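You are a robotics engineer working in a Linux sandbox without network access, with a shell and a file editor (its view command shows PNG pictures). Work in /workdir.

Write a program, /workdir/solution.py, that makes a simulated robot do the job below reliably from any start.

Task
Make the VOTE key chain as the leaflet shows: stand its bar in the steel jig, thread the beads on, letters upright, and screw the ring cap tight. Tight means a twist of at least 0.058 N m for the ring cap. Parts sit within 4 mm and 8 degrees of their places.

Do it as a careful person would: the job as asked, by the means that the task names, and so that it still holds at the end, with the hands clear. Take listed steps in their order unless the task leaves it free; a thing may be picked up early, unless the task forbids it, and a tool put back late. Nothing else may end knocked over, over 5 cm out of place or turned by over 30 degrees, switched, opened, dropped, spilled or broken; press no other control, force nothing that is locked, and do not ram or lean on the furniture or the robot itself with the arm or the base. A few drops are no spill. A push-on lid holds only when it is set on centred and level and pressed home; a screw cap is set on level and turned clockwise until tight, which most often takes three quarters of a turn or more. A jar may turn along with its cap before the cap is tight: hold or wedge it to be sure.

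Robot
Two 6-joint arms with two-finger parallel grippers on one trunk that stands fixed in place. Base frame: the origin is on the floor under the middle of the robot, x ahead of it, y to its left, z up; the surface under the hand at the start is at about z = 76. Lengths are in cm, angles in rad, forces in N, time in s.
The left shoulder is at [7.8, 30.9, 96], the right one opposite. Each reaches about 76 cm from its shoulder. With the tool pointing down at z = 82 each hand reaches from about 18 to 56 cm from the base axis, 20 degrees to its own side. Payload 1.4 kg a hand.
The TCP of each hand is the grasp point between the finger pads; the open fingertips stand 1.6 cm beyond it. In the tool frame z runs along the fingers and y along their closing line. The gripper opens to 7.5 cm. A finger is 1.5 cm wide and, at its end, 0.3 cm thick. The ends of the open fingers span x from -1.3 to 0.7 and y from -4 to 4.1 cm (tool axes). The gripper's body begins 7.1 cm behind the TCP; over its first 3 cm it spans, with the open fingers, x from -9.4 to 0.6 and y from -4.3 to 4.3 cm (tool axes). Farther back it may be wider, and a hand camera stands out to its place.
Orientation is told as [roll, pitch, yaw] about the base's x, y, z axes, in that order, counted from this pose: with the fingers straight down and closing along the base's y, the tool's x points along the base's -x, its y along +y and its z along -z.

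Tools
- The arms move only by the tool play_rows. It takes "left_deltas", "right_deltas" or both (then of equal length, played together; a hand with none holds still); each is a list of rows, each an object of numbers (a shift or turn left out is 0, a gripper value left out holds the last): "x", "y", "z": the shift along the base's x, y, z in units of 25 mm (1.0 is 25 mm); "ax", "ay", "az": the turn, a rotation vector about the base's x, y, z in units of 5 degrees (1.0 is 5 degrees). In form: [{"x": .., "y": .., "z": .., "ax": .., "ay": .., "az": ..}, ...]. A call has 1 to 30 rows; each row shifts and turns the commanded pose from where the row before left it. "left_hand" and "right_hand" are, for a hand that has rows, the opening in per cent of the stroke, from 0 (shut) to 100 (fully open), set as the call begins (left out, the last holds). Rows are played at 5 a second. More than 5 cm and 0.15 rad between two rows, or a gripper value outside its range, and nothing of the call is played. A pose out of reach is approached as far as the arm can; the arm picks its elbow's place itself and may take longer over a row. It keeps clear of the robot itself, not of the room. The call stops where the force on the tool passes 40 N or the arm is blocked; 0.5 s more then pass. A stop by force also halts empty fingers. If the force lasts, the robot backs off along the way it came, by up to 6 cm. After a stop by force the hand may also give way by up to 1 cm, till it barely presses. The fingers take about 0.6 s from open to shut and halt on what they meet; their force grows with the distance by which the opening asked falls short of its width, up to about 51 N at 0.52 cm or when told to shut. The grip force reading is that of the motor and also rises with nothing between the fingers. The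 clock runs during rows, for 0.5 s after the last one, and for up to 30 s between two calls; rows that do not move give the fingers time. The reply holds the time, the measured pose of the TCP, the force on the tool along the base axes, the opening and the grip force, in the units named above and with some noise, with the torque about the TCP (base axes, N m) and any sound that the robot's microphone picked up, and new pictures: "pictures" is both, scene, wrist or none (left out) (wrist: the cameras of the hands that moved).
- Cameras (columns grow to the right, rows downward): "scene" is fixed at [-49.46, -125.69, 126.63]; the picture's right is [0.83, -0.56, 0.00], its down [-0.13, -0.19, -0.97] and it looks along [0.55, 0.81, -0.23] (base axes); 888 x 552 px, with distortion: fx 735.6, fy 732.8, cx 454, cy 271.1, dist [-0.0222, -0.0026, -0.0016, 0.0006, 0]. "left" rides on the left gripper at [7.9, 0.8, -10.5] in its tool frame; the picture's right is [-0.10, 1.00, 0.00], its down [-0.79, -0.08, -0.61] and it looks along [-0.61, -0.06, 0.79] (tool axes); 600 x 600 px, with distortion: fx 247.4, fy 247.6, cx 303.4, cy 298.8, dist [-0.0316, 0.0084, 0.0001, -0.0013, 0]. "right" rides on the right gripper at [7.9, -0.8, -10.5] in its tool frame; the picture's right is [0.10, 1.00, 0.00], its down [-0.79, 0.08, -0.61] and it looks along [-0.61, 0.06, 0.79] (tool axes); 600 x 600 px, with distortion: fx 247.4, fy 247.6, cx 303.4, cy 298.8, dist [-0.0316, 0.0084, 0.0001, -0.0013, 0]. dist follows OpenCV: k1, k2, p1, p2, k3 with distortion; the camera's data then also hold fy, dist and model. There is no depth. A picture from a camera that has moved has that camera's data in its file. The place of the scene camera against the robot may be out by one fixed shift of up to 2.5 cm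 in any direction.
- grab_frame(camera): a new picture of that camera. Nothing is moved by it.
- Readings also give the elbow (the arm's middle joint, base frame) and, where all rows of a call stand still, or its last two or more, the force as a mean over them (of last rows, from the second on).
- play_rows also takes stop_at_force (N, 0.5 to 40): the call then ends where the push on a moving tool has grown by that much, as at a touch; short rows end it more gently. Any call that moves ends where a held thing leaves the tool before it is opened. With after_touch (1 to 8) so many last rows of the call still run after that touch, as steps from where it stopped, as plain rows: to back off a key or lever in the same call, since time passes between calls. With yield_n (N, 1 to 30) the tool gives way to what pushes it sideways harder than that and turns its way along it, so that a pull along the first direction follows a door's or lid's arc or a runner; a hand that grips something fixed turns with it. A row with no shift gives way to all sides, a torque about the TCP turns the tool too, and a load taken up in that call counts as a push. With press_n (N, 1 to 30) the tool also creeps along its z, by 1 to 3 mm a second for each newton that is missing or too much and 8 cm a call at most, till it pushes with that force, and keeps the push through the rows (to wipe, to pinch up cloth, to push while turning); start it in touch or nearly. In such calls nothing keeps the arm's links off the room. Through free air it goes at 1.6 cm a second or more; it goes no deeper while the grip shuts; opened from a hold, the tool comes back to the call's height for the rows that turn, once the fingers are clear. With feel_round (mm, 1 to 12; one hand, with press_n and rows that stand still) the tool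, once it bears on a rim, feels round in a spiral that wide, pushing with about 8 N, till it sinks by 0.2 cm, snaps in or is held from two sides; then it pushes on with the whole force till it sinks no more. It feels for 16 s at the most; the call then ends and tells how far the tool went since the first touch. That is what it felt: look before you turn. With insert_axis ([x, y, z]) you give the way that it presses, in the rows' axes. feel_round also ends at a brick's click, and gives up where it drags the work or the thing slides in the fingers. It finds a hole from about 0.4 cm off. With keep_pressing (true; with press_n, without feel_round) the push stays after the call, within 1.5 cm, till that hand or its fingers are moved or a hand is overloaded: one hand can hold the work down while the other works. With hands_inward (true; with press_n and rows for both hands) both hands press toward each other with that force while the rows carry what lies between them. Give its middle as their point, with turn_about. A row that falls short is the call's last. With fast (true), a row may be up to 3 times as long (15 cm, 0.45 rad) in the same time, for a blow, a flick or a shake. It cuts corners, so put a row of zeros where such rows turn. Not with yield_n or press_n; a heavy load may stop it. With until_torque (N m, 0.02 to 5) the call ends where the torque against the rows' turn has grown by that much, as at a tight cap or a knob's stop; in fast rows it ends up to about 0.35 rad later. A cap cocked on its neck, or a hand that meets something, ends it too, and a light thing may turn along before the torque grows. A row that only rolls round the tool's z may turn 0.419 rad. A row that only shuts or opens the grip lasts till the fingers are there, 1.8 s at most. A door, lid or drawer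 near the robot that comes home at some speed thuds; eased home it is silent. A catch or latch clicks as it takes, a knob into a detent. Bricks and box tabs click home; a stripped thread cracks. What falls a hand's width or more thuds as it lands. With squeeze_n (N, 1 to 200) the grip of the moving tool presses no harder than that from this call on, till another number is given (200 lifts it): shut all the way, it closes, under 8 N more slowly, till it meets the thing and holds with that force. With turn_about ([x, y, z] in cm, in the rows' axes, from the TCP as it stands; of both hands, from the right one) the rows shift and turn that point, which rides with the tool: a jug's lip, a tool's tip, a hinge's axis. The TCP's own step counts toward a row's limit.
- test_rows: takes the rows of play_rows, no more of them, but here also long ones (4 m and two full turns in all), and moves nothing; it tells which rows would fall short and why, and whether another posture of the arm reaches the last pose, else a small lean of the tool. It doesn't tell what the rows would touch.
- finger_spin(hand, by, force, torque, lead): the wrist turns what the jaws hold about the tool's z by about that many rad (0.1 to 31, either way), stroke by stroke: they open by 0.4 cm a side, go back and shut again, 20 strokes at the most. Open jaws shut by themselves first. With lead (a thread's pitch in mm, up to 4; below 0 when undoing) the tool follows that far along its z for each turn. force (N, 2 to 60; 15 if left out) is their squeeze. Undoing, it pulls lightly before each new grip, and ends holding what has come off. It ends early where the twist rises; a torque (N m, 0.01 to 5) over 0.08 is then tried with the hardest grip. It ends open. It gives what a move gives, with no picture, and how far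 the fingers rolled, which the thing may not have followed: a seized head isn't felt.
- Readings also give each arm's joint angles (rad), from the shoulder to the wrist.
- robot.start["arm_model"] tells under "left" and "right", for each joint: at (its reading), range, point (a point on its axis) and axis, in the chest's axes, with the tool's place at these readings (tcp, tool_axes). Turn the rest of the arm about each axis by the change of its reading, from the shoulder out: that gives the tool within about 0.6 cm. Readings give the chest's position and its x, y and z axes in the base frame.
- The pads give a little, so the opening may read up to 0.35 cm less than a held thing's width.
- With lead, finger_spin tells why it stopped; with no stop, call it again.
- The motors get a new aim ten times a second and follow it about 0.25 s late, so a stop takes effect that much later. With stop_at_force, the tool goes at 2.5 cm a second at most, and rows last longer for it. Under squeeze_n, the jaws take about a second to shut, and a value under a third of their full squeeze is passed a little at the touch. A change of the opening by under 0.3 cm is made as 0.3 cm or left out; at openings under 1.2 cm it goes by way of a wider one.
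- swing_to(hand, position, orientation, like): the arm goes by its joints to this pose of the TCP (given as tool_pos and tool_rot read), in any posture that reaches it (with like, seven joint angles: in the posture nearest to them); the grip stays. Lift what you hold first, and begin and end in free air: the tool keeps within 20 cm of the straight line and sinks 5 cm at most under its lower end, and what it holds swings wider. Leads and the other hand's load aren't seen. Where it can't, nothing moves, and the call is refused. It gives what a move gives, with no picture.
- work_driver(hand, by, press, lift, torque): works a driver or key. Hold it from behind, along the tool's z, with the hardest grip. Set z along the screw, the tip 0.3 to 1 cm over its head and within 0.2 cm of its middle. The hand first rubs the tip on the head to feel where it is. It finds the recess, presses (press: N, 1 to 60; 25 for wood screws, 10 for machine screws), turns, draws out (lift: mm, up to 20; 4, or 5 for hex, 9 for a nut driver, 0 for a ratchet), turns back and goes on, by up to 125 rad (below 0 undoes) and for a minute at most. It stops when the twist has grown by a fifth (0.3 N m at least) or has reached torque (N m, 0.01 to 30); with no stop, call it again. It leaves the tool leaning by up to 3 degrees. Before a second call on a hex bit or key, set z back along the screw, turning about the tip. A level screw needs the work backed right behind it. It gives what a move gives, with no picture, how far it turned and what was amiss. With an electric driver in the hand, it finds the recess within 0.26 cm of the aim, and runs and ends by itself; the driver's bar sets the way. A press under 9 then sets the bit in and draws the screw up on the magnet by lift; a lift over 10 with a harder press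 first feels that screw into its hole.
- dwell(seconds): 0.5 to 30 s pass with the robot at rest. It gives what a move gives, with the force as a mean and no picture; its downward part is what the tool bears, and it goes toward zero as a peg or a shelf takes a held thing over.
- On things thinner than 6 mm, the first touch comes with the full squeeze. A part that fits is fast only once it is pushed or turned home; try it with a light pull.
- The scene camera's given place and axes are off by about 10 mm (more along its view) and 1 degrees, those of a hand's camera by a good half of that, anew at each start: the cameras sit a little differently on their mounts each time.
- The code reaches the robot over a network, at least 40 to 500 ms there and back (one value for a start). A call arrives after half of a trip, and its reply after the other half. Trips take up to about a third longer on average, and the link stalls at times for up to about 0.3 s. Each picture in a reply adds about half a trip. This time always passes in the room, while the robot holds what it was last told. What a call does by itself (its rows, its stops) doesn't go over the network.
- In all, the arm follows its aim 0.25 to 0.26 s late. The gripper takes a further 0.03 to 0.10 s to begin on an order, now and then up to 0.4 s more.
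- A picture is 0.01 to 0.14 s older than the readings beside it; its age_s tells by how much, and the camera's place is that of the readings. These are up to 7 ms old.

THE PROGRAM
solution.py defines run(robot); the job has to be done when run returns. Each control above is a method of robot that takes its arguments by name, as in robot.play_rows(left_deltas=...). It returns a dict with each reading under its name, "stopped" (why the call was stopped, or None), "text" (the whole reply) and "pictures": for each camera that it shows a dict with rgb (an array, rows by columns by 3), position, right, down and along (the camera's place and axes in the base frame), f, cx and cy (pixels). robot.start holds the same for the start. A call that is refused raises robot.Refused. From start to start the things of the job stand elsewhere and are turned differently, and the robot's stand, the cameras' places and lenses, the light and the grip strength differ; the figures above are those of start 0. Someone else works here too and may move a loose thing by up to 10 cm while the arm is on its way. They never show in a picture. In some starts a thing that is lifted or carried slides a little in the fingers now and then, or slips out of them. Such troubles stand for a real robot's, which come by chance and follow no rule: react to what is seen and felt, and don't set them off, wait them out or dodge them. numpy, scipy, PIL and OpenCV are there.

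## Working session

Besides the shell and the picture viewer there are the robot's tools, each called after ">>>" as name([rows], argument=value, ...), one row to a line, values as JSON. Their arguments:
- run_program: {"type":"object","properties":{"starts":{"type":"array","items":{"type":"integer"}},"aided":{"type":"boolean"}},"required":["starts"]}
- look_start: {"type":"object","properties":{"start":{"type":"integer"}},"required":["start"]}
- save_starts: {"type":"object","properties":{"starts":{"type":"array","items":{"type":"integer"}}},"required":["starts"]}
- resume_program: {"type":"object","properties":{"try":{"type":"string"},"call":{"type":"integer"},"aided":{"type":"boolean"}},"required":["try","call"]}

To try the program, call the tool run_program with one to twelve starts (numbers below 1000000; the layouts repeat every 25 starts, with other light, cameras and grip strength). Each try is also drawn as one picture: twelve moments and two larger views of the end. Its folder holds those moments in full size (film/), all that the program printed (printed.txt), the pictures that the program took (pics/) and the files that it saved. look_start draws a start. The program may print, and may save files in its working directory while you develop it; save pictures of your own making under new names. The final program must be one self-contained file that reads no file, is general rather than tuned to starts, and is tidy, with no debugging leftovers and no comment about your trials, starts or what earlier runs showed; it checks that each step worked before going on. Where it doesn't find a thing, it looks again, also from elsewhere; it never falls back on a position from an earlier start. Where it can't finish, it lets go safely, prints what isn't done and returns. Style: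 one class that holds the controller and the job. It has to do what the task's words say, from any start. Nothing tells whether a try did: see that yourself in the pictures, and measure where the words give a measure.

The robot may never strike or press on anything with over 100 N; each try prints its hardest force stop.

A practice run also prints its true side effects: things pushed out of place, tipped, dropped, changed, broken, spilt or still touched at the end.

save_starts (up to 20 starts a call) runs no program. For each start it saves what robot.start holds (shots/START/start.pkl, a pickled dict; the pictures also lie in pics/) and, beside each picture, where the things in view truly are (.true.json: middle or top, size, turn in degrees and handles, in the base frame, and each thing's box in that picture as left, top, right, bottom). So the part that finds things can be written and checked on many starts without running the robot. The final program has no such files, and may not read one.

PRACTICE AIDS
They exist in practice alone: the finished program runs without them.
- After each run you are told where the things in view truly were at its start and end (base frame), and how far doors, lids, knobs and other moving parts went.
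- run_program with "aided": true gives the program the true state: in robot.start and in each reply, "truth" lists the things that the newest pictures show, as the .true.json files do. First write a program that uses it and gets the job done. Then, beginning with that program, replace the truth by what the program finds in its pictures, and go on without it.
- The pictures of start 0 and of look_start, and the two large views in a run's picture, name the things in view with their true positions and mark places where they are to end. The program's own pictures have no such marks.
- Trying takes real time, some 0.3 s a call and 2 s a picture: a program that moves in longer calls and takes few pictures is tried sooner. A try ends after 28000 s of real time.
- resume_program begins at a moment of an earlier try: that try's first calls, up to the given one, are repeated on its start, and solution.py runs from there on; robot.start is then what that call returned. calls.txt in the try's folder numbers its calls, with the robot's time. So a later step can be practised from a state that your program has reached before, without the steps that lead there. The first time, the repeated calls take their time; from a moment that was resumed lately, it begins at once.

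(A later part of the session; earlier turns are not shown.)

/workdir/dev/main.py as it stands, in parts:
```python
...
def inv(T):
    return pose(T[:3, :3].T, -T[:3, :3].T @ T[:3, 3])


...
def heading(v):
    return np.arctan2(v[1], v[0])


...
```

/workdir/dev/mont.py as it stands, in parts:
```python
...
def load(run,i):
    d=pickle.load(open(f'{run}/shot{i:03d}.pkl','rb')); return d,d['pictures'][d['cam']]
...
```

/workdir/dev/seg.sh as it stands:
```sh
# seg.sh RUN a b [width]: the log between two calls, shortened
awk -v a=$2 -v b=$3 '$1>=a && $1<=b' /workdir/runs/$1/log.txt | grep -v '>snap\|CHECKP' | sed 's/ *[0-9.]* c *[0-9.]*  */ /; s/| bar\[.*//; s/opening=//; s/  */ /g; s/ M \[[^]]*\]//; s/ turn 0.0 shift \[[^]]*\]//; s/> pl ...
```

```bash
cd /workdir; bash dev/seg.sh 035_start41 165 200 190 | grep -av 'recognise\|= see_load\| see_load\|identify' | head -90; ./py dev/feeds.py 035_start41 035_start46
```

```text
 165 fit ov60 cube_model('E',) l s=0.47 rda [-0.49 0.33 -0. ]
 165 fit ov61 cube_model('E',) r s=0.49 rda [ 1.16 0.49 -0. ]
 165 fit ov62 cube_model('E',) r s=0.49 rda [1.33 1.33 0. ]
 165 TRUTH jig[ 45.9 -17.9 77.1] y-61.0 t0 err[ 0.1 -0.9 0. ] dyaw1 tilt0 
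 165 thread T
 165 fetch T list12 92.45
 165 plan T list12 92.45 set
 165 = plan {key=(right,(letters,30)) grasp={key=(letters,30) 2.90 cost=0.00} to=[[ 44.82 -18.23 83.4 ] z[-0. -0. 1.]] final=True}
 165 pick T right {key=(letters,30) 2.90 cost=0.00}
 165 take_hold T right {key=(letters,30) 2.90 cost=0.00} 4.50 35.00
 166 r 28 {'right_hand': 38.67} p [42.16 16.58 83.78] tr [ 1 0 -2] F [0.5 0. 1.8] w 2.94 0.1 
 166 close_in T right [[41.49 15.55 78.45] z[ 0.71 0.05 -0.71]]
 166 confirm T right 0.70
 167 fit ov63 cube_model('T',) r s=0.55 rda [-1.31 0.3 -0. ]
 167 truth T[43.4 15.8 77.6] y-85.0 t0 err[ 0.2 0.5 -0.3] dyaw-1 tilt0 
 168 r 4 p [42.22 16.55 81.22] tr [ 1 -1 -1] F [0.8 0.7 2.6] w 2.94 0.0 
 168 confirm T right
 169 fit ov64 cube_model('T',) r s=0.57 rda [-0.22 0.52 -0. ]
 169 truth T[43.4 15.8 77.6] y-85.0 t0 err[ 0.2 0.5 -0.3] dyaw-1 tilt0 
 170 r 7 p [42.34 16.52 79.23] tr [ 1 -1 -2] F [-0.6 0.1 0.7] w 2.94 0.1 
 170 confirm T right 0.25
 171 fit ov65 cube_model('T',) r s=0.63 rda [-0.37 -0.31 0. ]
 171 truth T[43.4 15.8 77.6] y-85.0 t0 err[ 0.2 0.5 -0.3] dyaw-1 tilt0 
 171 = close_in True
 172 r 1 {'squeeze_n': 5.0, 'right_hand': 0.0} p [42.42 16.49 79.15] tr [ 0 -1 -1] F [-0.3 -1.1 0.7] w 1.71 6.4 
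 173 r 1 {'squeeze_n': 35.0, 'right_hand': 0.0} p [42.43 16.47 79.14] tr [ 0 -1 -1] F [0.4 0.8 1.2] w 1.64 32.6 
 174 r 6 p [42.57 16.32 81.65] tr [-1 0 4] F [ 0. -0.4 -1.7] w 1.64 32.8 
 175 fit ov66 cube_model('T',) r s=0.53 rda [-0.26 0.35 -0. ]
 175 truth T[43.5 15.6 80. ] y-85.0 t0 err[0.5 1.4 1.1] dyaw-1 tilt0 
 175 = fetch (right,[[ 44.82 -18.23 83.4 ] z[-0. -0. 1.]])
 175 feed right [[ 44.82 -18.23 90.45] z[-0. -0. 1.]] [[ 44.82 -18.23 83.4 ] z[-0. -0. 1.]] {} 1.10 0.60 0.14
 176 r 14 p [ 45.02 -18.37 93.97] tr [2 0 0] F [3.8 1.4 1. ] w 1.64 32.8 
 176 post_observer right [ 44.82 -18.23 90.6 ] ([[ 44.25 -18.55 91.3 ] z[ 0.6 0.37 -0.71]],[[ 44.25 -18.55 93.3 ] z[ 0.6 0.37 -0.71]],[[ 44.25 -18.55 84.25] z[ 0.6 0.37 -0.71]])
 177 l 20 p [46.44 -8.65 99.62] tr [ 0 0 -1] F [-5.2 2.2 -1.2] w 7.5 0.1 
 178 r 5 p [ 45.11 -18.16 92.81] tr [ 1 0 -2] F [ 0.3 -0.3 1. ] w 1.64 32.7 
 178 sight_load right {} True
 179 fit ov67 cube_model('T',) r s=0.60 rda [-0.46 -0. -0. ]
 179 truth T[ 45.8 -18.1 91.3] y-58.0 t0 err[0.4 0.5 0.7] dyaw-0 tilt0 
 180 fit ov68 stack_model([], 7.8000 l s=0.70 rda [-0.93 0.39 -0.03]
 180 fit ov69 stack_model([], 7.8000 r s=0.66 rda [ 2.12 -0.86 0.15]
 180 fit ov70 past_finger(functools. l s=0.61 rda [-0.8 -1.36 0.7 ]
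 180 truth T[ 45.8 -18.1 91.3] y-58.0 t0 err[ 1. -1.6 1.9] dyaw-0 tilt0 
 181 r 5 p [ 45.05 -17.75 92.49] tr [ 1 -1 -2] F [ 0. -0.3 2.5] w 1.64 32.2 
 181 sight_load right {} True
 182 fit ov71 cube_model('T',) r s=0.62 rda [-0.05 -0. -0. ]
 182 truth T[ 45.8 -17.7 91. ] y-58.0 t0 err[ 0.5 -1.6 1.6] dyaw0 tilt0 
 183 fit ov72 stack_model([], 7.8000 l s=0.79 rda [-0.93 0.19 -0.01]
 183 fit ov73 stack_model([], 7.8000 r s=0.61 rda [ 1.5 0.87 -0.12]
 183 fit ov74 past_finger(functools. l s=0.62 rda [-1.66 -0.67 1.49]
 183 truth T[ 45.8 -17.7 91. ] y-58.0 t0 err[ 0.5 -3.5 1.1] dyaw0 tilt0 
 184 r 10 p [ 46.13 -17.53 91.82] tr [ -9 -2 -13] F [-1.6 -1.3 7. ] w 1.64 32.3 
 185 r 12 p [ 45.09 -17.75 92.57] tr [ 1 0 -2] F [1. 0.4 1.6] w 1.64 32.4 
 185 sight_load right {} True
 186 fit ov75 cube_model('T',) r s=0.62 rda [-0.25 -0.16 0. ]
 186 truth T[ 45.8 -17.6 91. ] y-58.0 t0 err[ 1. -4.7 1.7] dyaw0 tilt0 
 187 fit ov76 stack_model([], 7.8000 l s=0.74 rda [-0.93 0.37 -0.02]
 187 fit ov77 stack_model([], 7.8000 r s=0.60 rda [-1.12 -0.62 0.08]
 187 fit ov78 past_finger(functools. l s=0.61 rda [-1.63 -1.2 1.53]
 187 truth T[ 45.8 -17.6 91. ] y-58.0 t0 err[ 0.5 -3.7 2.3] dyaw0 tilt0 
 188 r 10 p [ 46.3 -17.48 91.81] tr [-10 -3 -13] F [-2.7 -1.3 6.7] w 1.64 32.4 
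 189 r 12 p [ 44.85 -17.85 92.52] tr [ 2 -1 -2] F [0.4 0.6 2. ] w 1.64 32.5 
 189 sight_load right {} True
 190 fit ov79 cube_model('T',) r s=0.60 rda [ 0.47 -0.16 0. ]
 190 truth T[ 45.6 -17.7 90.9] y-58.0 t0 err[-0.2 -3.4 2.6] dyaw-0 tilt0 
 191 fit ov80 stack_model([], 7.8000 l s=0.81 rda [-0.93 0.25 -0.01]
 191 fit ov81 stack_model([], 7.8000 r s=0.57 rda [ 0.12 -0.61 0.09]
 191 fit ov82 past_finger(functools. l s=0.64 rda [-1.52 -2. 1.43]
 191 truth T[ 45.6 -17.7 90.9] y-58.0 t0 err[ 0. -3.3 3.2] dyaw-0 tilt0 
 192 r 5 p [ 45.01 -18.04 92.38] tr [ 0 0 -2] F [0.5 1.4 1.8] w 1.64 32.7 
 192 sight_load right {} True
 193 fit ov83 cube_model('T',) r s=0.62 rda [ 0.05 0.16 -0. ]
 193 truth T[ 45.7 -17.8 90.8] y-58.0 t0 err[ 0.6 -4.1 2.9] dyaw-0 tilt0 
 194 fit ov84 stack_model([], 7.8000 l s=0.79 rda [-0.93 0. 0.01]
 194 fit ov85 stack_model([], 7.8000 r s=0.62 rda [-1. 0.37 -0.06]
 194 fit ov86 past_finger(functools. l s=0.61 rda [-1.24 -0.84 1.16]
 194 truth T[ 45.7 -17.8 90.8] y-58.0 t0 err[ 0.2 -3.2 2.4] dyaw-0 tilt0 
 195 r 10 p [ 46. -17.87 91.76] tr [-10 -3 -13] F [-0.4 1.3 6.7] w 1.64 32.2 
 196 r 12 p [ 45.33 -17.72 92.53] tr [ 2 -1 -2] F [ 0.4 -0.3 1.5] w 1.64 32.1 
 196 sight_load right {} True
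 197 fit ov87 cube_model('T',) r s=0.61 rda [-0. 0.16 -0. ]
 197 truth T[ 46.1 -17.7 91. ] y-58.0 t0 err[-0.6 -0.9 2.1] dyaw-0 tilt0 
 198 fit ov88 stack_model([], 7.8000 l s=0.75 rda [-0.75 0.31 -0.02]
 198 fit ov89 stack_model([], 7.8000 r s=0.63 rda [0.38 0. 0. ]
 198 fit ov90 past_finger(functools. l s=0.61 rda [-0.67 -0.73 0.61]
 198 truth T[ 46.1 -17.7 91. ] y-58.0 t0 err[ 0.2 -0.8 2. ] dyaw-0 tilt0 
 199 r 10 p [ 46.47 -17.53 91.83] tr [-10 -3 -14] F [-1.1 -0.4 7.5] w 1.64 32.0 
 200 r 7 p [ 45.27 -17.92 93.55] tr [ 0 -1 0] F [ 0.1 1.1 -2.1] w 1.64 32.9 
 200 !! RuntimeError("the T won't go into place") @ thread>feed
 200 recover
 200 survey
03541 bar r dip47 elbow1.9 obs132/16/24 first(1,-1,1) .38/.41(1,-2,1) .40/.42(1,-1,0) .39/.40(1,-2,1) .39/.36(1,-1,1) 
03541 first round r dip12 elbow2.2 obs134/14/24 first(-1,1,0) .55/.45(-0,1,2) .51/.35(2,0,2) .52/.39(2,0,-0) .53/.43(2,0,-0) 
03541 E r dip20 elbow2.0 obs133/13/24 first(0,1,1) .46/.59(1,0,2) .47/.56(1,0,4) .45/.52(0,1,1) 
03541 T r dip12 elbow2.1 obs134/14/24 first(-1,1,1) .60/.61(1,0,2) .62/.62(2,-1,1) .62/.61(2,-1,2) .60/.64(2,-2,3) .62/.61(2,-1,2) .61/.61(-0,0,2) FAIL
03541 T r dip11 elbow2.2 obs135/15/24 first(-0,1,1) .63/.60(0,0,1) 
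03541 O r dip20 elbow2.0 obs134/15/24 first(0,0,-0) .56/.67(-1,1,2) .51/.64(1,-0,1) .51/.66(1,0,2) 
03541 V r dip33 elbow1.7 obs135/1/24 first(-0,2,-1) .51/.66(0,1,0) .51/.69(0,1,0) 
03541 last round r dip19 elbow2.0 obs133/14/24 first(1,2,-0) .43/.47(1,1,1) .40/.43(1,0,1) 
03541 cap l dip-26 elbow1.5 obs128/29/19 first(-1,-1,-1) .50/.43(-2,-0,0) .45/.48(-1,0,0) .47/.43(-1,-1,-0) .46/.47(-1,0,0) 
03546 bar r dip46 elbow1.7 obs100/17/24 first(0,-2,0) .31/.40(0,-1,0) .34/.36(1,-0,1) .30/.41(1,-1,1) .31/.40(-0,-1,2) 
03546 first round r dip5 elbow2.0 obs118/3/24 first(-1,2,0) .47/.46(0,1,-0) .48/.47(-0,2,-1) 
03546 E r dip20 elbow1.8 obs88/3/24 first(-2,-0,0) .43/.47(-0,0,2) .44/.31(-0,2,6) .41/.26(-0,3,9) 
03546 T r dip6 elbow2.1 obs87/2/24 first(-2,5,2) .33/.32(0,5,2) .31/.39(-0,1,1) .32/.30(0,1,2) .31/.27(0,2,3) .29/.36(1,2,2) .31/.36(1,3,2) .31/.41(0,1,2) .32/.32(0,6,1) .31/.34(0,5,2) .32/.29(1,5,1) FAIL
03546 T r dip5 elbow2.1 obs85/2/24 first(0,1,3) .51/.20(1,1,5) .44/.23(0,1,8) .45/.23(0,2,7) .44/.18(0,1,8) .44/.15(0,2,12) .46/.15(0,3,11) .45/.14(-1,4,10) .46/.05(1,7,11) FAIL
03546 T r dip-18 elbow2.5 obs87/3/24 first(-1,1,1) .40/.58(-0,1,0) 
03546 O r dip27 elbow1.0 obs132/2/24 first(-0,-1,1) .62/.62(-0,1,1) .62/.63(0,0,1) .62/.65(-1,1,0) .63/.64(0,1,0) 
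03546 V r dip-3 elbow2.3 obs86/14/24 first(-0,-1,0) .54/.52(0,0,-0) 
03546 last round r dip27 elbow1.6 obs116/14/31 first(-0,-2,1) .48/.57(-0,-0,1) 
03546 cap l dip-39 elbow1.2 obs116/28/19 first(-4,-2,-1) .49/.42(-0,-3,-2) .46/.37(-1,-1,-1) .43/.39(-0,-2,-2) .46/.39(-0,-3,-2) 
03546 cap r dip-23 elbow2.1 obs131/16/24 first(-1,1,-0) .36/.46(-1,1,0) .38/.43(0,0,1) 
```

```bash
cd /workdir; cat dev/ov.py dev/vw.py; python3 dev/ov.py 035_start41 71 90
```

```text
import sys,glob,cv2,numpy as np
# ov.py RUN a b [RUN a b ...] -> tmp/a.jpg
ims=[]; A=sys.argv[1:]
for k in range(0,len(A),3):
    for i in range(int(A[k+1]),int(A[k+2])+1):
        f='/workdir/runs/%s/ov%03d.jpg'%(A[k],i); im=cv2.imread(f) if glob.glob(f) else None
        if im is not None: ims+=[im[:,x:x+220] for x in range(0,im.shape[1],220)]
cols=min(6,len(ims))
while len(ims)%cols: ims.append(np.zeros_like(ims[0]))
cv2.imwrite('/workdir/tmp/a.jpg',np.vstack([np.hstack(ims[i:i+cols]) for i in range(0,len(ims),cols)]),[cv2.IMWRITE_JPEG_QUALITY,90])
# vw.py RUN call.. [-z half]: dumped views (rotated upright, cropped round the fingers) -> tmp/a.jpg
import sys,pickle,cv2,numpy as np
sys.path.insert(0,'/workdir/dev'); from main import *
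run=sys.argv[1]; full='-f' in sys.argv; ims=[]
for c in [a for a in sys.argv[2:] if a[0]!='-']:
    d=pickle.load(open('/workdir/runs/%s/v%04d.pkl'%(run,int(c)),'rb')); im=cv2.imdecode(d['view']['rgb'],1)
    if not full: im=cv2.resize(im[160:400,180:420],None,fx=1.75,fy=1.75,interpolation=cv2.INTER_CUBIC)
    im=np.ascontiguousarray(im[::-1,::-1,::-1]); cv2.putText(im,c+d['view']['hand'][0],(5,18),0,0.6,(0,200,255),2); ims.append(im)
n=2 if full else 3
while len(ims)%n and len(ims)>n: ims.append(ims[0]*0)
cv2.imwrite('/workdir/tmp/a.jpg',np.vstack([np.hstack(ims[i:i+n]) for i in range(0,len(ims),n)]))
```

View /workdir/tmp/a.jpg

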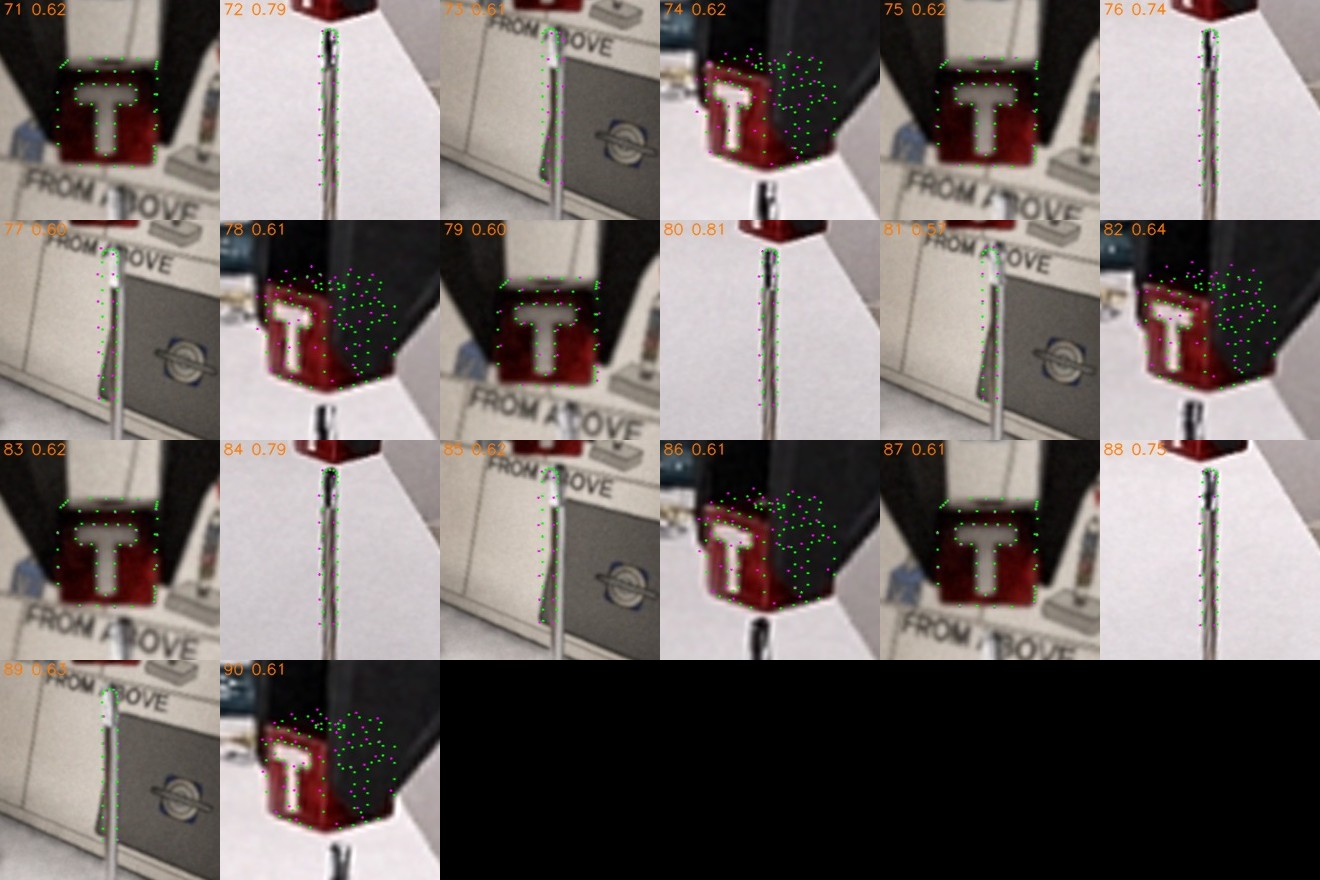

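```bash
cd /workdir; grep -a 'kind=T\|!!\|truth T\|fetch T\|find_again\|put_down' runs/035_start46/log.txt | sed 's/ *[0-9.]* c *[0-9.]*  */ /; s/| bar\[.*//' | cut -c1-150 | head -40; grep -a 'fit ov.*T' runs/035_start46/log.txt | head -12 | cut -c1-140
```

```text
  65 = recognise {kind=T place=[49.01  7.6  77.6 ] score=0.60}
 162 fetch T list12 92.45
 164 truth T[49.   9.3 77.3] y128.0 t30 err[-0.1 -0.3 -0.1] dyaw-8 tilt29 
 166 truth T[49.   9.3 77.3] y128.0 t30 err[-0.1 -0.3 -0.1] dyaw-8 tilt29 
 168 truth T[48.8  9.3 76.9] y57.0 t90 err[ 1.9 -0.4  3.9] dyaw-27 tilt29 
 170 truth T[48.7  9.2 76.9] y119.0 t90 err[3.  0.6 3.9] dyaw1 tilt29 
 172 truth T[48.7  9.1 76.9] y153.0 t90 err[3.  1.6 3.9] dyaw-33 tilt29 
 176 truth T[48.4  8.5 79.4] y-55.0 t113 err[4.6 4.6 0.9] dyaw-5 tilt29 
 180 truth T[ 51.9 -25.3  91.1] y1.0 t90 err[4.6 1.3 2.2] dyaw1 tilt0 
 181 truth T[ 51.9 -25.3  91.1] y1.0 t90 err[ 4.7 -0.7  1.5] dyaw1 tilt0 
 183 truth T[ 51.9 -24.9  91.1] y2.0 t90 err[ 4.8 -0.4  0.9] dyaw-0 tilt0 
 184 truth T[ 51.9 -24.9  91.1] y2.0 t90 err[ 0.9 -0.4  1.2] dyaw-0 tilt0 
 186 truth T[ 52.4 -24.8  91. ] y2.0 t90 err[ 1.4 -2.5  1.3] dyaw-0 tilt0 
 187 truth T[ 52.4 -24.8  91. ] y2.0 t90 err[ 1.5 -0.6  2.1] dyaw-0 tilt0 
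 189 truth T[ 52.4 -24.9  91. ] y1.0 t90 err[ 1.9 -1.1  2.4] dyaw1 tilt0 
 190 truth T[ 52.4 -24.9  91. ] y1.0 t90 err[ 2.  -0.9  2.9] dyaw1 tilt0 
 193 truth T[ 52.3 -25.1  90.8] y1.0 t90 err[1.3 0.6 3.3] dyaw1 tilt0 
 194 truth T[ 52.3 -25.1  90.8] y1.0 t90 err[ 2.4 -1.   2.5] dyaw1 tilt0 
 196 truth T[ 52.2 -25.1  91. ] y1.0 t90 err[ 3.  -0.4  2.1] dyaw1 tilt0 
 197 truth T[ 52.2 -25.1  91. ] y1.0 t90 err[ 2.8 -1.   2. ] dyaw1 tilt0 
 200 truth T[ 51.9 -25.1  91. ] y1.0 t90 err[ 2.8 -0.8  1.8] dyaw1 tilt0 
 201 truth T[ 51.9 -25.1  91. ] y1.0 t90 err[ 1.5 -0.9  1.6] dyaw1 tilt0 
 203 truth T[ 52.  -25.1  91.1] y2.0 t90 err[ 1.5 -0.3  1.2] dyaw-0 tilt0 
 204 truth T[ 52.  -25.1  91.1] y2.0 t90 err[ 5.9 -0.3  0.9] dyaw-0 tilt0 
 206 truth T[ 51.6 -25.   90.9] y2.0 t90 err[ 5.2 -0.7  1.7] dyaw-0 tilt0 
 207 truth T[ 51.6 -25.   90.9] y2.0 t90 err[ 5.4 -0.7  2.3] dyaw-0 tilt0 
 210 truth T[ 52.2 -24.9  90.9] y2.0 t90 err[ 5.6 -1.6  1.6] dyaw-0 tilt0 
 211 truth T[ 52.2 -24.9  90.9] y2.0 t90 err[ 5.4 -0.9  1.2] dyaw-0 tilt0 
 213 !! RuntimeError("the T won't go into place") @ thread>feed
 285 fetch T list12 92.45
 289 truth T[ 52.9 -25.1  90.6] y1.0 t90 err[-5.1  8.8  3. ] dyaw-2 tilt1 
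 290 truth T[ 52.9 -25.1  90.6] y1.0 t90 err[-4.6  8.1  4.7] dyaw-2 tilt1 
 292 truth T[ 52.4 -25.   90.5] y0.0 t90 err[-3.7  9.   5.1] dyaw-1 tilt1 
 293 truth T[ 52.4 -25.   90.5] y0.0 t90 err[-3.1  9.1  7.5] dyaw-1 tilt1 
 296 truth T[ 52.4 -25.   90.5] y0.0 t90 err[-2.8  9.   7.1] dyaw-1 tilt1 
 297 truth T[ 52.4 -25.   90.5] y0.0 t90 err[-2.8  9.   7. ] dyaw-1 tilt1 
 300 truth T[ 52.3 -25.   90.4] y0.0 t90 err[-2.7  9.1  7.3] dyaw-1 tilt1 
 301 truth T[ 52.4 -25.   90.4] y0.0 t90 err[-3.4  8.9  8.3] dyaw-1 tilt1 
 303 truth T[ 52.3 -25.   90.4] y0.0 t90 err[-3.2  8.6  8.7] dyaw-1 tilt2 
 304 truth T[ 52.3 -25.   90.4] y0.0 t90 err[-2.2  9.1 12.4] dyaw-1 tilt2 
 164  344.9 c113.6              fit ov57 cube_model('T',) r s=0.58 turn 0.0 shift [ 1.17 -1.63  0.24] rda [-1.89 -0.72 -0.  ]
 166  346.6 c113.7              fit ov58 cube_model('T',) r s=0.64 turn 0.0 shift [-0.66  0.66 -0.44] rda [1.03 0.   0.  ]
 168  348.8 c113.8              fit ov59 cube_model('T',) r s=0.11 turn 0.0 shift [0.46 0.12 1.09] rda [-0.68  0.98 -0.  ]
 170  350.6 c113.9              fit ov60 cube_model('T',) r s=0.14 turn 0.0 shift [ 0.72 -0.37  1.05] rda [-1.14  0.67 -0.  ]
 172  352.4 c114.0              fit ov61 cube_model('T',) r s=0.15 turn 0.0 shift [0.35 0.07 0.82] rda [-0.53  0.72 -0.  ]
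 176  358.5 c114.1          fit ov62 cube_model('T',) r s=0.35 turn 0.0 shift [-0.25 -1.62 -2.47] rda [ 0.16 -2.96  0.  ]
 180  371.1 c114.9          fit ov63 cube_model('T',) r s=0.33 turn 0.0 shift [-0.2   0.32 -1.68] rda [ 0.47 -1.65  0.  ]
 183  373.5 c115.1          fit ov67 cube_model('T',) r s=0.31 turn 0.0 shift [ 0.04 -0.29  0.18] rda [-0.31  0.16 -0.  ]
 186  375.8 c115.4          fit ov71 cube_model('T',) r s=0.32 turn 0.0 shift [-0.   -0.22 -0.14] rda [-0.21 -0.16  0.  ]
 189  377.9 c115.6          fit ov75 cube_model('T',) r s=0.31 turn 0.0 shift [-0.01  0.48  0.12] rda [0.47 0.16 0.  ]
 193  384.6 c115.9          fit ov79 cube_model('T',) r s=0.29 turn 0.0 shift [ 0.06 -0.23  0.34] rda [-0.26  0.32 -0.  ]
 196  386.9 c116.1          fit ov83 cube_model('T',) r s=0.31 turn 0.0 shift [-0.05  0.13 -0.36] rda [ 0.16 -0.35  0.  ]
```

```bash
cd /workdir; grep -a '!!' runs/035_start31/log.txt | cut -c1-200; grep -a 'out of reach\|force\|blocked' runs/035_start31/log.txt | grep -av stop_at_force | cut -c1-220; echo; grep -a '!!' runs/035_start35/log.txt | cut -c1-200;  grep -a '!!' runs/035_start46/log.txt | cut -c1-200
```

```text
 101  251.2 c104.4      !! DROP first round [38.78, -29.56, 93.32]
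 102  255.2 c104.4    !! RuntimeError('a move was cut short: the held thing left the tool') @ thread>feed>slide>move
 315  726.8 c214.4    !! RuntimeError('the E is not to be seen in its place') @ thread>leave
 479 1122.1 c331.1    !! RuntimeError('no way to take the E') @ thread>fetch>plan
 637 1490.0 c444.3    !! RuntimeError('no way to take the E') @ thread>fetch>plan
 762 1763.9 c533.7    !! RuntimeError('a move was cut short: out of reach') @ survey>inspect>try_travel>move
 914 2097.2 c641.7    !! RuntimeError('no way to take the E') @ thread>fetch>plan
 762 1763.9 c533.7    !! RuntimeError('a move was cut short: out of reach') @ survey>inspect>try_travel>move

 142  300.0 c102.4      !! DROP E [46.47, -15.85, 92.54]
 143  304.9 c102.4    !! RuntimeError('a move was cut short: the held thing left the tool') @ thread>feed>slide>move
 281  598.5 c198.8    !! RuntimeError('no way to take the E') @ thread>fetch>plan
 432  943.6 c303.6    !! RuntimeError('no way to take the E') @ thread>fetch>plan
 570 1242.5 c402.3    !! RuntimeError('no way to take the E') @ thread>fetch>plan
 715 1564.4 c509.3    !! RuntimeError('no way to take the E') @ thread>fetch>plan
 862 1901.4 c618.1    !! RuntimeError('no way to take the E') @ thread>fetch>plan
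 213  409.9 c117.3    !! RuntimeError("the T won't go into place") @ thread>feed
 317  635.8 c183.2    !! RuntimeError("the T won't go into place") @ thread>feed
 489 1010.1 c263.0        !! DROP V [55.48, 11.0, 82.13]
 490 1014.8 c263.0    !! RuntimeError('a move was cut short: the held thing left the tool') @ thread>fetch>put_down>travel>try_travel>move
 648 1359.9 c346.5        !! DROP cap [53.79, 3.13, 80.66]
 649 1363.9 c346.5    !! RuntimeError('a move was cut short: the held thing left the tool') @ set_cap>fetch>pick>slide>move
 784 1646.0 c425.2    !! RuntimeError('the cap is not to be seen in its place') @ set_cap>leave
```

```bash
cd /workdir; bash dev/seg.sh 035_start31 740 765 190 | head -50; sed -n '755,764p' runs/035_start31/calls.txt; bash dev/seg.sh 035_start31 315 480 190 | grep -a 'kind=E\|check_seated\|ERR'
```

```text
 745 = check_seated False
 762 !! RuntimeError('a move was cut short: out of reach') @ survey>inspect>try_travel>move
 762 recover
 762 survey
 762 scan
755 1748.7 s grab_frame
756 1752.4 s play_rows
757 1752.6 s grab_frame
758 1755.8 s play_rows
759 1756.0 s grab_frame
760 1758.0 s play_rows
761 1758.2 s grab_frame
762 1762.2 s play_rows
763 1762.4 s grab_frame
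764 1763.9 s play_rows
 315 = check_seated False
 387 check_seated E ()
 399 = check_seated False
 399 = recognise {kind=E place=[ 43.7 -13.12 77.6 ] score=0.22}
 399 = recognise {kind=E place=[36.15 7.99 76.8 ] score=0.17}
 399 = recognise {kind=E place=[34.52 -3.1 76.8 ] score=0.10}
 399 = recognise {kind=E place=[34.44 2.5 76.8 ] score=0.11}
 399 = recognise {kind=E place=[34.72 -4.5 76.8 ] score=0.41}
 399 = identify ({kind=round place=[34.24 0.9 77.6 ] score=0.16},{kind=E place=[34.72 -4.5 76.8 ] score=0.41})
 411 = recognise {kind=E place=[ 43.7 -13.12 77.6 ] score=0.20}
 411 = identify ({kind=E place=[ 43.7 -13.12 77.6 ] score=0.20})
 411 check_seated E () 0.33
 423 = check_seated False
 467 = recognise {kind=E place=[ 43.3 -13.12 77.6 ] score=0.26}
 467 = recognise {kind=E place=[36.15 7.99 76.8 ] score=0.17}
 467 = recognise {kind=E place=[ 36.7 -15.01 76.8 ] score=0.15}
 467 = recognise {kind=E place=[38.95 8.19 76.8 ] score=0.17}
 467 = recognise {kind=E place=[ 44.1 -14.32 76.8 ] score=0.21}
 473 = recognise {kind=E place=[ 43.3 -13.12 77.6 ] score=0.23}
 473 = identify ({kind=E place=[ 43.3 -13.12 77.6 ] score=0.23})
 479 = recognise {kind=E place=[ 44.1 -14.32 76.8 ] score=0.17}
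 479 = identify ({kind=E place=[ 44.1 -14.32 76.8 ] score=0.17})
 479 ERR mm bar [0 1 0] first round [ 0 1 -14] jig [0 1 0] V [ 0 -1 1] O [ 0 -1 1] T [ 0 -1 1] cap [ 1 -1 0] E [-39 -59 -22]
```

View /workdir/runs/035_start31/film.png

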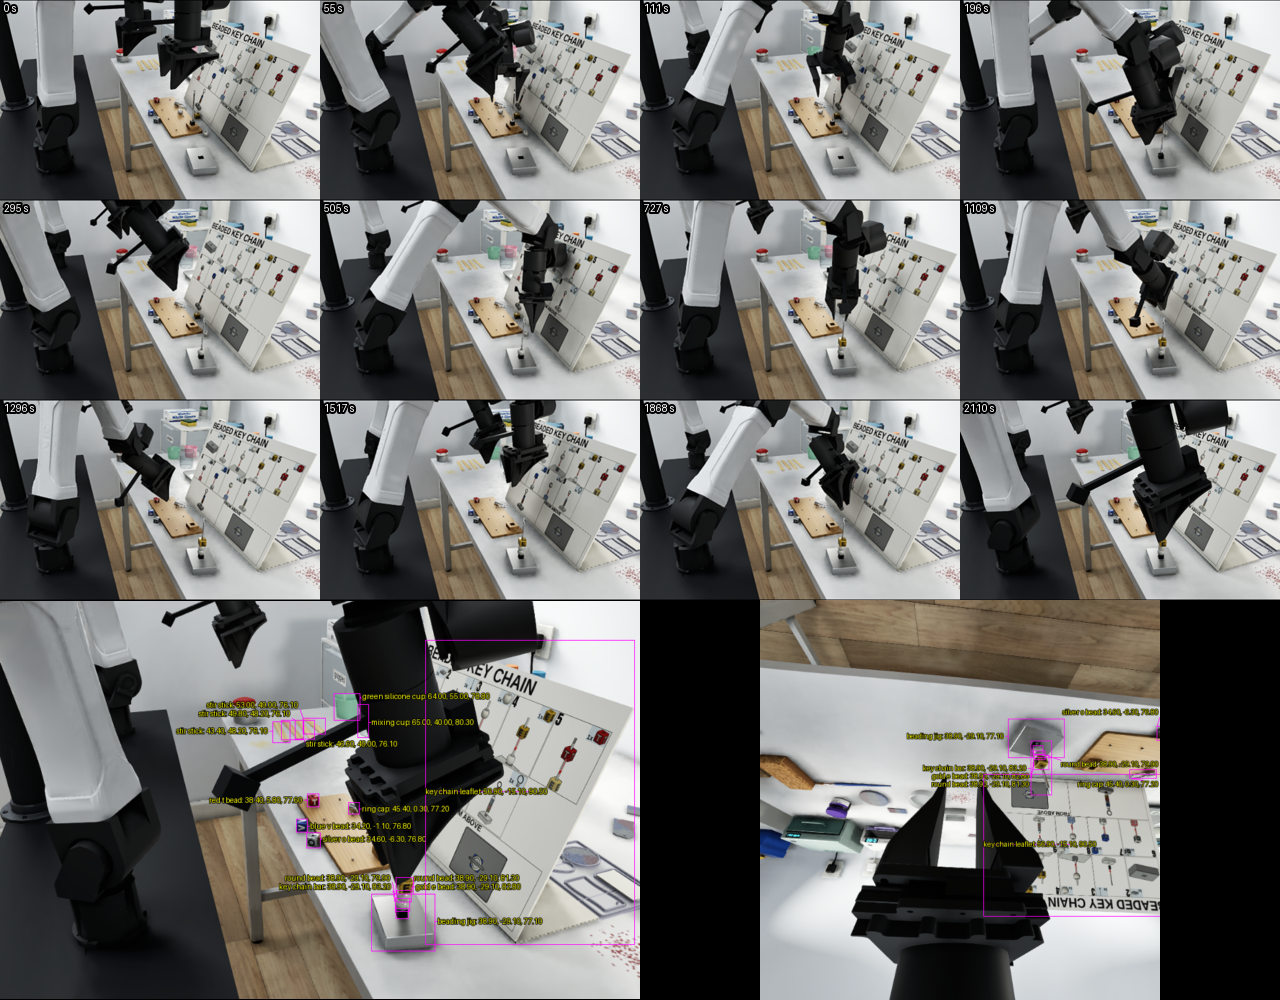

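```bash
cd /workdir; ls runs/035_start31/pics | wc -l; ls runs/035_start31/pics | grep png | awk -F_ '$1>800 && $1<860' | tr '\n' ' '; ls runs/035_start31 | head -20; python3 - <<'E'
import json,glob
for f in sorted(glob.glob('/workdir/runs/035_start31/pics/*.json'),key=lambda f:int(f.split('/')[-1].split('_')[0]))[-3:]:
    print(f, open(f).read()[:600])
E
```

```text
880
801_right.png 803_right.png 805_left.png 807_left.png 809_left.png 811_left.png 813_left.png 815_left.png 817_left.png 819_left.png 822_right.png 825_left.png 827_right.png 829_left.png 831_right.png 833_left.png 835_right.png 837_left.png 839_right.png 841_left.png 843_right.png 845_left.png 847_right.png 849_left.png 851_left.png 853_left.png 855_left.png 857_left.png 859_left.png calls.txt
ck_stand_bar1_88.pkl
ck_survey0_65.pkl
ck_survey1_223.pkl
ck_survey2_479.pkl
ck_survey2_637.pkl
ck_survey2_914.pkl
ck_thread2_254.pkl
film
film.png
log.txt
ov001.jpg
ov002.jpg
ov003.jpg
ov004.jpg
ov005.jpg
ov006.jpg
ov007.jpg
ov008.jpg
ov009.jpg
/workdir/runs/035_start31/pics/972_right.json {"position": [33.68, -15.85, 85.96], "right": [-0.2468, 0.9639, -0.0995], "down": [0.0693, 0.12, 0.9903], "along": [0.9666, 0.2376, -0.0964], "f": 247.4, "cx": 303.4, "cy": 298.8, "fy": 247.6, "dist": [-0.0316, 0.0084, 0.0001, -0.0013, 0], "model": "radial", "age_s": 0.033}
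/workdir/runs/035_start31/pics/974_right.json {"position": [40.82, -23.59, 85.73], "right": [-0.9512, 0.2924, -0.0983], "down": [-0.0707, 0.1036, 0.9921], "along": [0.3002, 0.9507, -0.078], "f": 247.4, "cx": 303.4, "cy": 298.8, "fy": 247.6, "dist": [-0.0316, 0.0084, 0.0001, -0.0013, 0], "model": "radial", "age_s": 0.027}
/workdir/runs/035_start31/pics/976_right.json {"position": [37.05, -6.14, 85.94], "right": [0.7151, 0.6902, -0.1113], "down": [0.1407, 0.0138, 0.9899], "along": [0.6847, -0.7235, -0.0873], "f": 247.4, "cx": 303.4, "cy": 298.8, "fy": 247.6, "dist": [-0.0316, 0.0084, 0.0001, -0.0013, 0], "model": "radial", "age_s": 0.026}
```

```bash
cd /workdir; python3 - <<'E'
import json,glob,cv2,numpy as np
ims=[]
for n in ['799','801','803','805','807','809','811','813','815','817','819','822']:
    f=glob.glob('runs/035_start31/pics/%s_*.json'%n)[0]; d=json.load(open(f)); print(f[-16:],d['position'],d['along'])
    im=cv2.imread(f[:-4]+'png')[::-1,::-1]; im=cv2.resize(im,(330,330)); cv2.putText(im,f[-15:-5],(5,18),0,0.6,(0,200,255),2); ims.append(im)
cv2.imwrite('tmp/a.jpg',np.vstack([np.hstack(ims[i:i+4]) for i in range(0,12,4)]))
E
```

```text
s/799_right.json [27.89, -42.15, 85.84] [0.6138, 0.7793, 0.1257]
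s/801_right.json [21.8, -26.14, 85.81] [0.9853, -0.1308, 0.1093]
s/803_right.json [33.0, -13.14, 86.24] [0.365, -0.9223, 0.1271]
cs/805_left.json [30.19, 19.48, 91.94] [0.8382, -0.1683, -0.5187]
cs/807_left.json [36.85, 7.56, 92.45] [0.3474, 0.7479, -0.5656]
cs/809_left.json [42.21, 28.45, 91.73] [-0.1219, -0.8565, -0.5017]
cs/811_left.json [41.46, 20.36, 91.51] [-0.08, -0.8693, -0.4877]
cs/813_left.json [30.12, 10.34, 92.23] [0.8397, -0.1042, -0.533]
cs/815_left.json [33.21, -2.55, 89.07] [0.5322, 0.7766, -0.3371]
cs/817_left.json [33.77, -6.24, 92.86] [0.5849, 0.5884, -0.5583]
cs/819_left.json [32.88, 8.85, 91.77] [0.603, -0.6082, -0.5163]
s/822_right.json [24.97, -31.63, 104.04] [0.8318, 0.0655, -0.5511]
```

View /workdir/tmp/a.jpg

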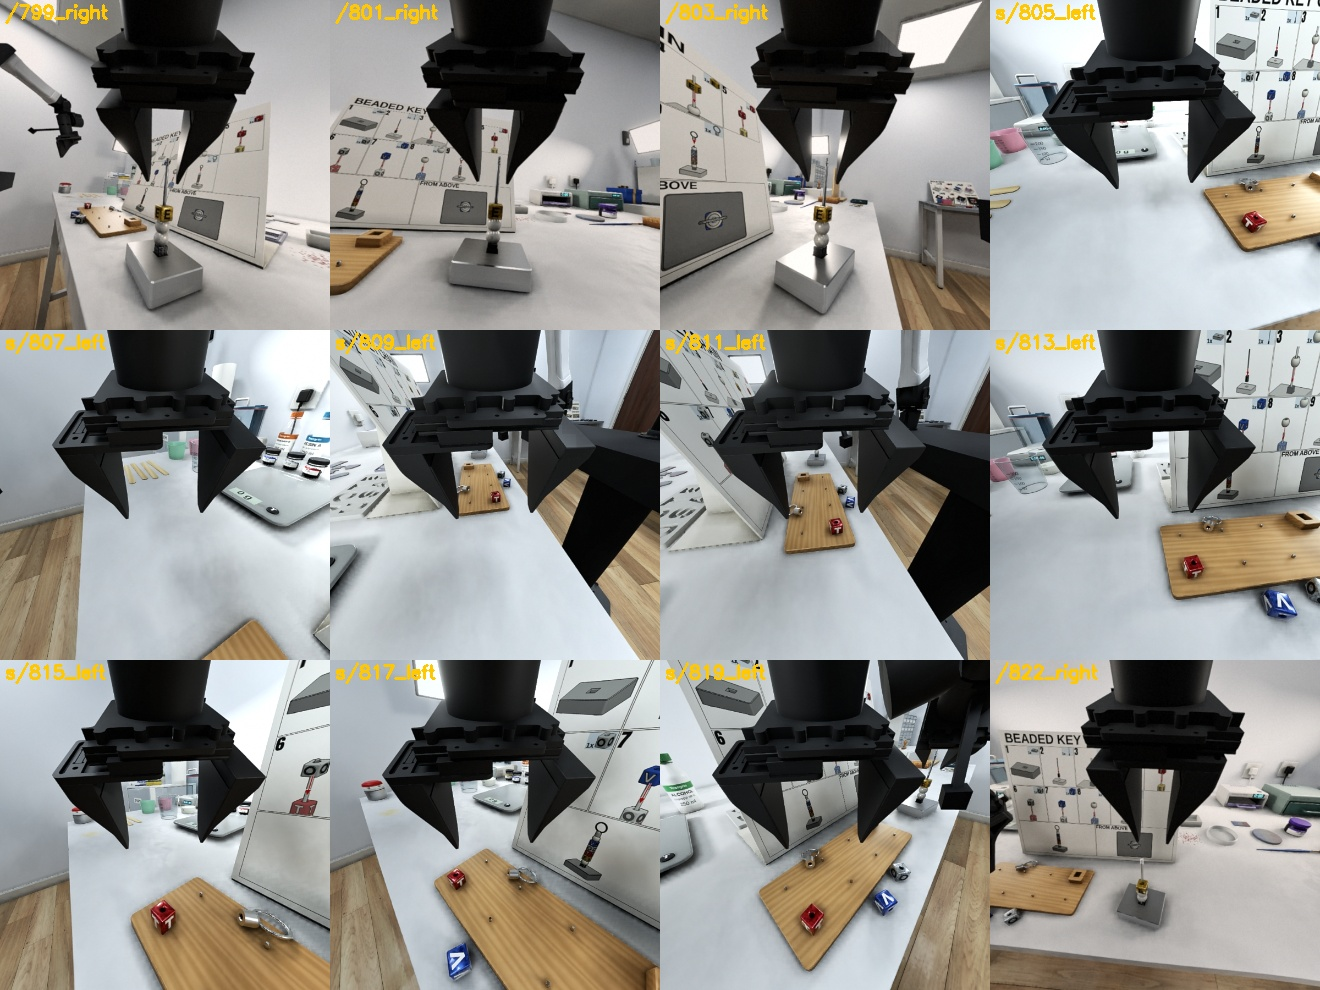

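```bash
cd /workdir; cat > tmp/lf.py <<'E'
import pickle,glob,sys
from main import *
np.set_printoptions(precision=2,suppress=True)
for f in sorted(glob.glob('runs/035_start31/ck_survey*'),key=lambda f:int(f[:-4].split('_')[-1])):
    d=pickle.load(open(f,'rb'))[0]; L=inv(d['parts']['jig'])@d['leaflet']; B=inv(d['parts']['jig'])@d['board']; print(f[-18:],L[:3,3],np.degrees(heading(L[:3,0])),B[:3,3], d['leaflet'][:3,3],d['parts']['jig'][:3,3])
E
./py tmp/lf.py; grep -a '> play' runs/035_start31/log.txt | awk '{print}' | grep -av 'F \[ *-\?[0-9]\.[0-9]* *-\?[0-9]\.[0-9]* *-\?[0-9]\.[0-9]* *\]' | cut -c1-200 | head
```

```text
/ck_survey0_65.pkl [15.73 -7.39 -2.2 ] -79.59123082863591 [25.14  2.56 -1.4 ] [ 48.92 -14.39  76.  ] [ 38.99 -28.65  78.2 ]
ck_survey1_223.pkl [15.82 -7.09 -2.2 ] -78.80711757909387 [24.92  3.05 -1.4 ] [ 48.89 -14.24  76.  ] [ 38.93 -28.43  78.2 ]
ck_survey2_479.pkl [15.62 -8.22 -2.2 ] -77.40805282363416 [24.91  2.85 -1.4 ] [ 49.81 -14.53  76.  ] [ 38.89 -28.39  78.2 ]
ck_survey2_637.pkl [15.86 -8.11 -2.2 ] -76.96656913568444 [25.09  3.05 -1.4 ] [ 49.85 -14.6   76.  ] [ 38.84 -28.61  78.2 ]
ck_survey2_914.pkl [15.66 -8.15 -2.2 ] -77.01567173386638 [24.93  2.97 -1.4 ] [ 49.87 -14.66  76.  ] [ 38.92 -28.51  78.2 ]
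 302  698.3 c211.1    > play r 20 {'stop_at_force': 20.0} p [ 38.97 -29.2   83.21] tr [ 0 -4 -9] F [-2.  -4.4 11.8] M [-0.19  0.08  0.04] w 1.66 32.2  
```

```bash
cd /workdir; cat > tmp/lf.py <<'E'
import pickle,glob,sys
from main import *
last=None
for run in sys.argv[1:]:
  last=None
  for f in sorted(glob.glob('runs/%s/v*.pkl'%run)):
    d=pickle.load(open(f,'rb')); t=[t for t in d['truth'] if 'leaflet' in t['name']]
    if t and (last is None or t[0]['centre']!=last): 
        if last is not None or len(sys.argv)==2: print(f,last,t[0]['centre'],t[0].get('yaw'))
        last=t[0]['centre']
E
./py tmp/lf.py 035_start31;  ./py tmp/lf.py $(cd runs; ls -d 03[2-5]*)
```

```text
runs/035_start31/v0067.pkl None [56.0, -15.0, 90.5] -90.0
runs/035_start31/v0227.pkl [56.0, -15.0, 90.5] [56.4, -15.1, 90.5] -89.0
runs/035_start31/v0229.pkl [56.4, -15.1, 90.5] [56.9, -15.1, 90.5] -88.0
runs/032_start7/v0210.pkl [54.4, -3.0, 90.5] [54.7, -3.0, 90.5] -89.0
runs/032_start7/v0266.pkl [54.7, -3.0, 90.5] [54.9, -3.0, 90.5] -89.0
runs/033_start23/v0194.pkl [65.1, -1.9, 90.5] [65.4, -2.0, 90.5] -90.0
runs/033_start23/v0198.pkl [65.4, -2.0, 90.5] [65.5, -2.0, 90.5] -90.0
runs/034_start33/v0398.pkl [60.1, -7.0, 90.5] [60.3, -7.0, 90.5] -91.0
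runs/034_start33/v0403.pkl [60.3, -7.0, 90.5] [60.6, -7.0, 90.5] -90.0
runs/034_start33/v0417.pkl [60.6, -7.0, 90.5] [60.7, -7.0, 90.5] -90.0
runs/035_start31/v0227.pkl [56.0, -15.0, 90.5] [56.4, -15.1, 90.5] -89.0
runs/035_start31/v0229.pkl [56.4, -15.1, 90.5] [56.9, -15.1, 90.5] -88.0
```

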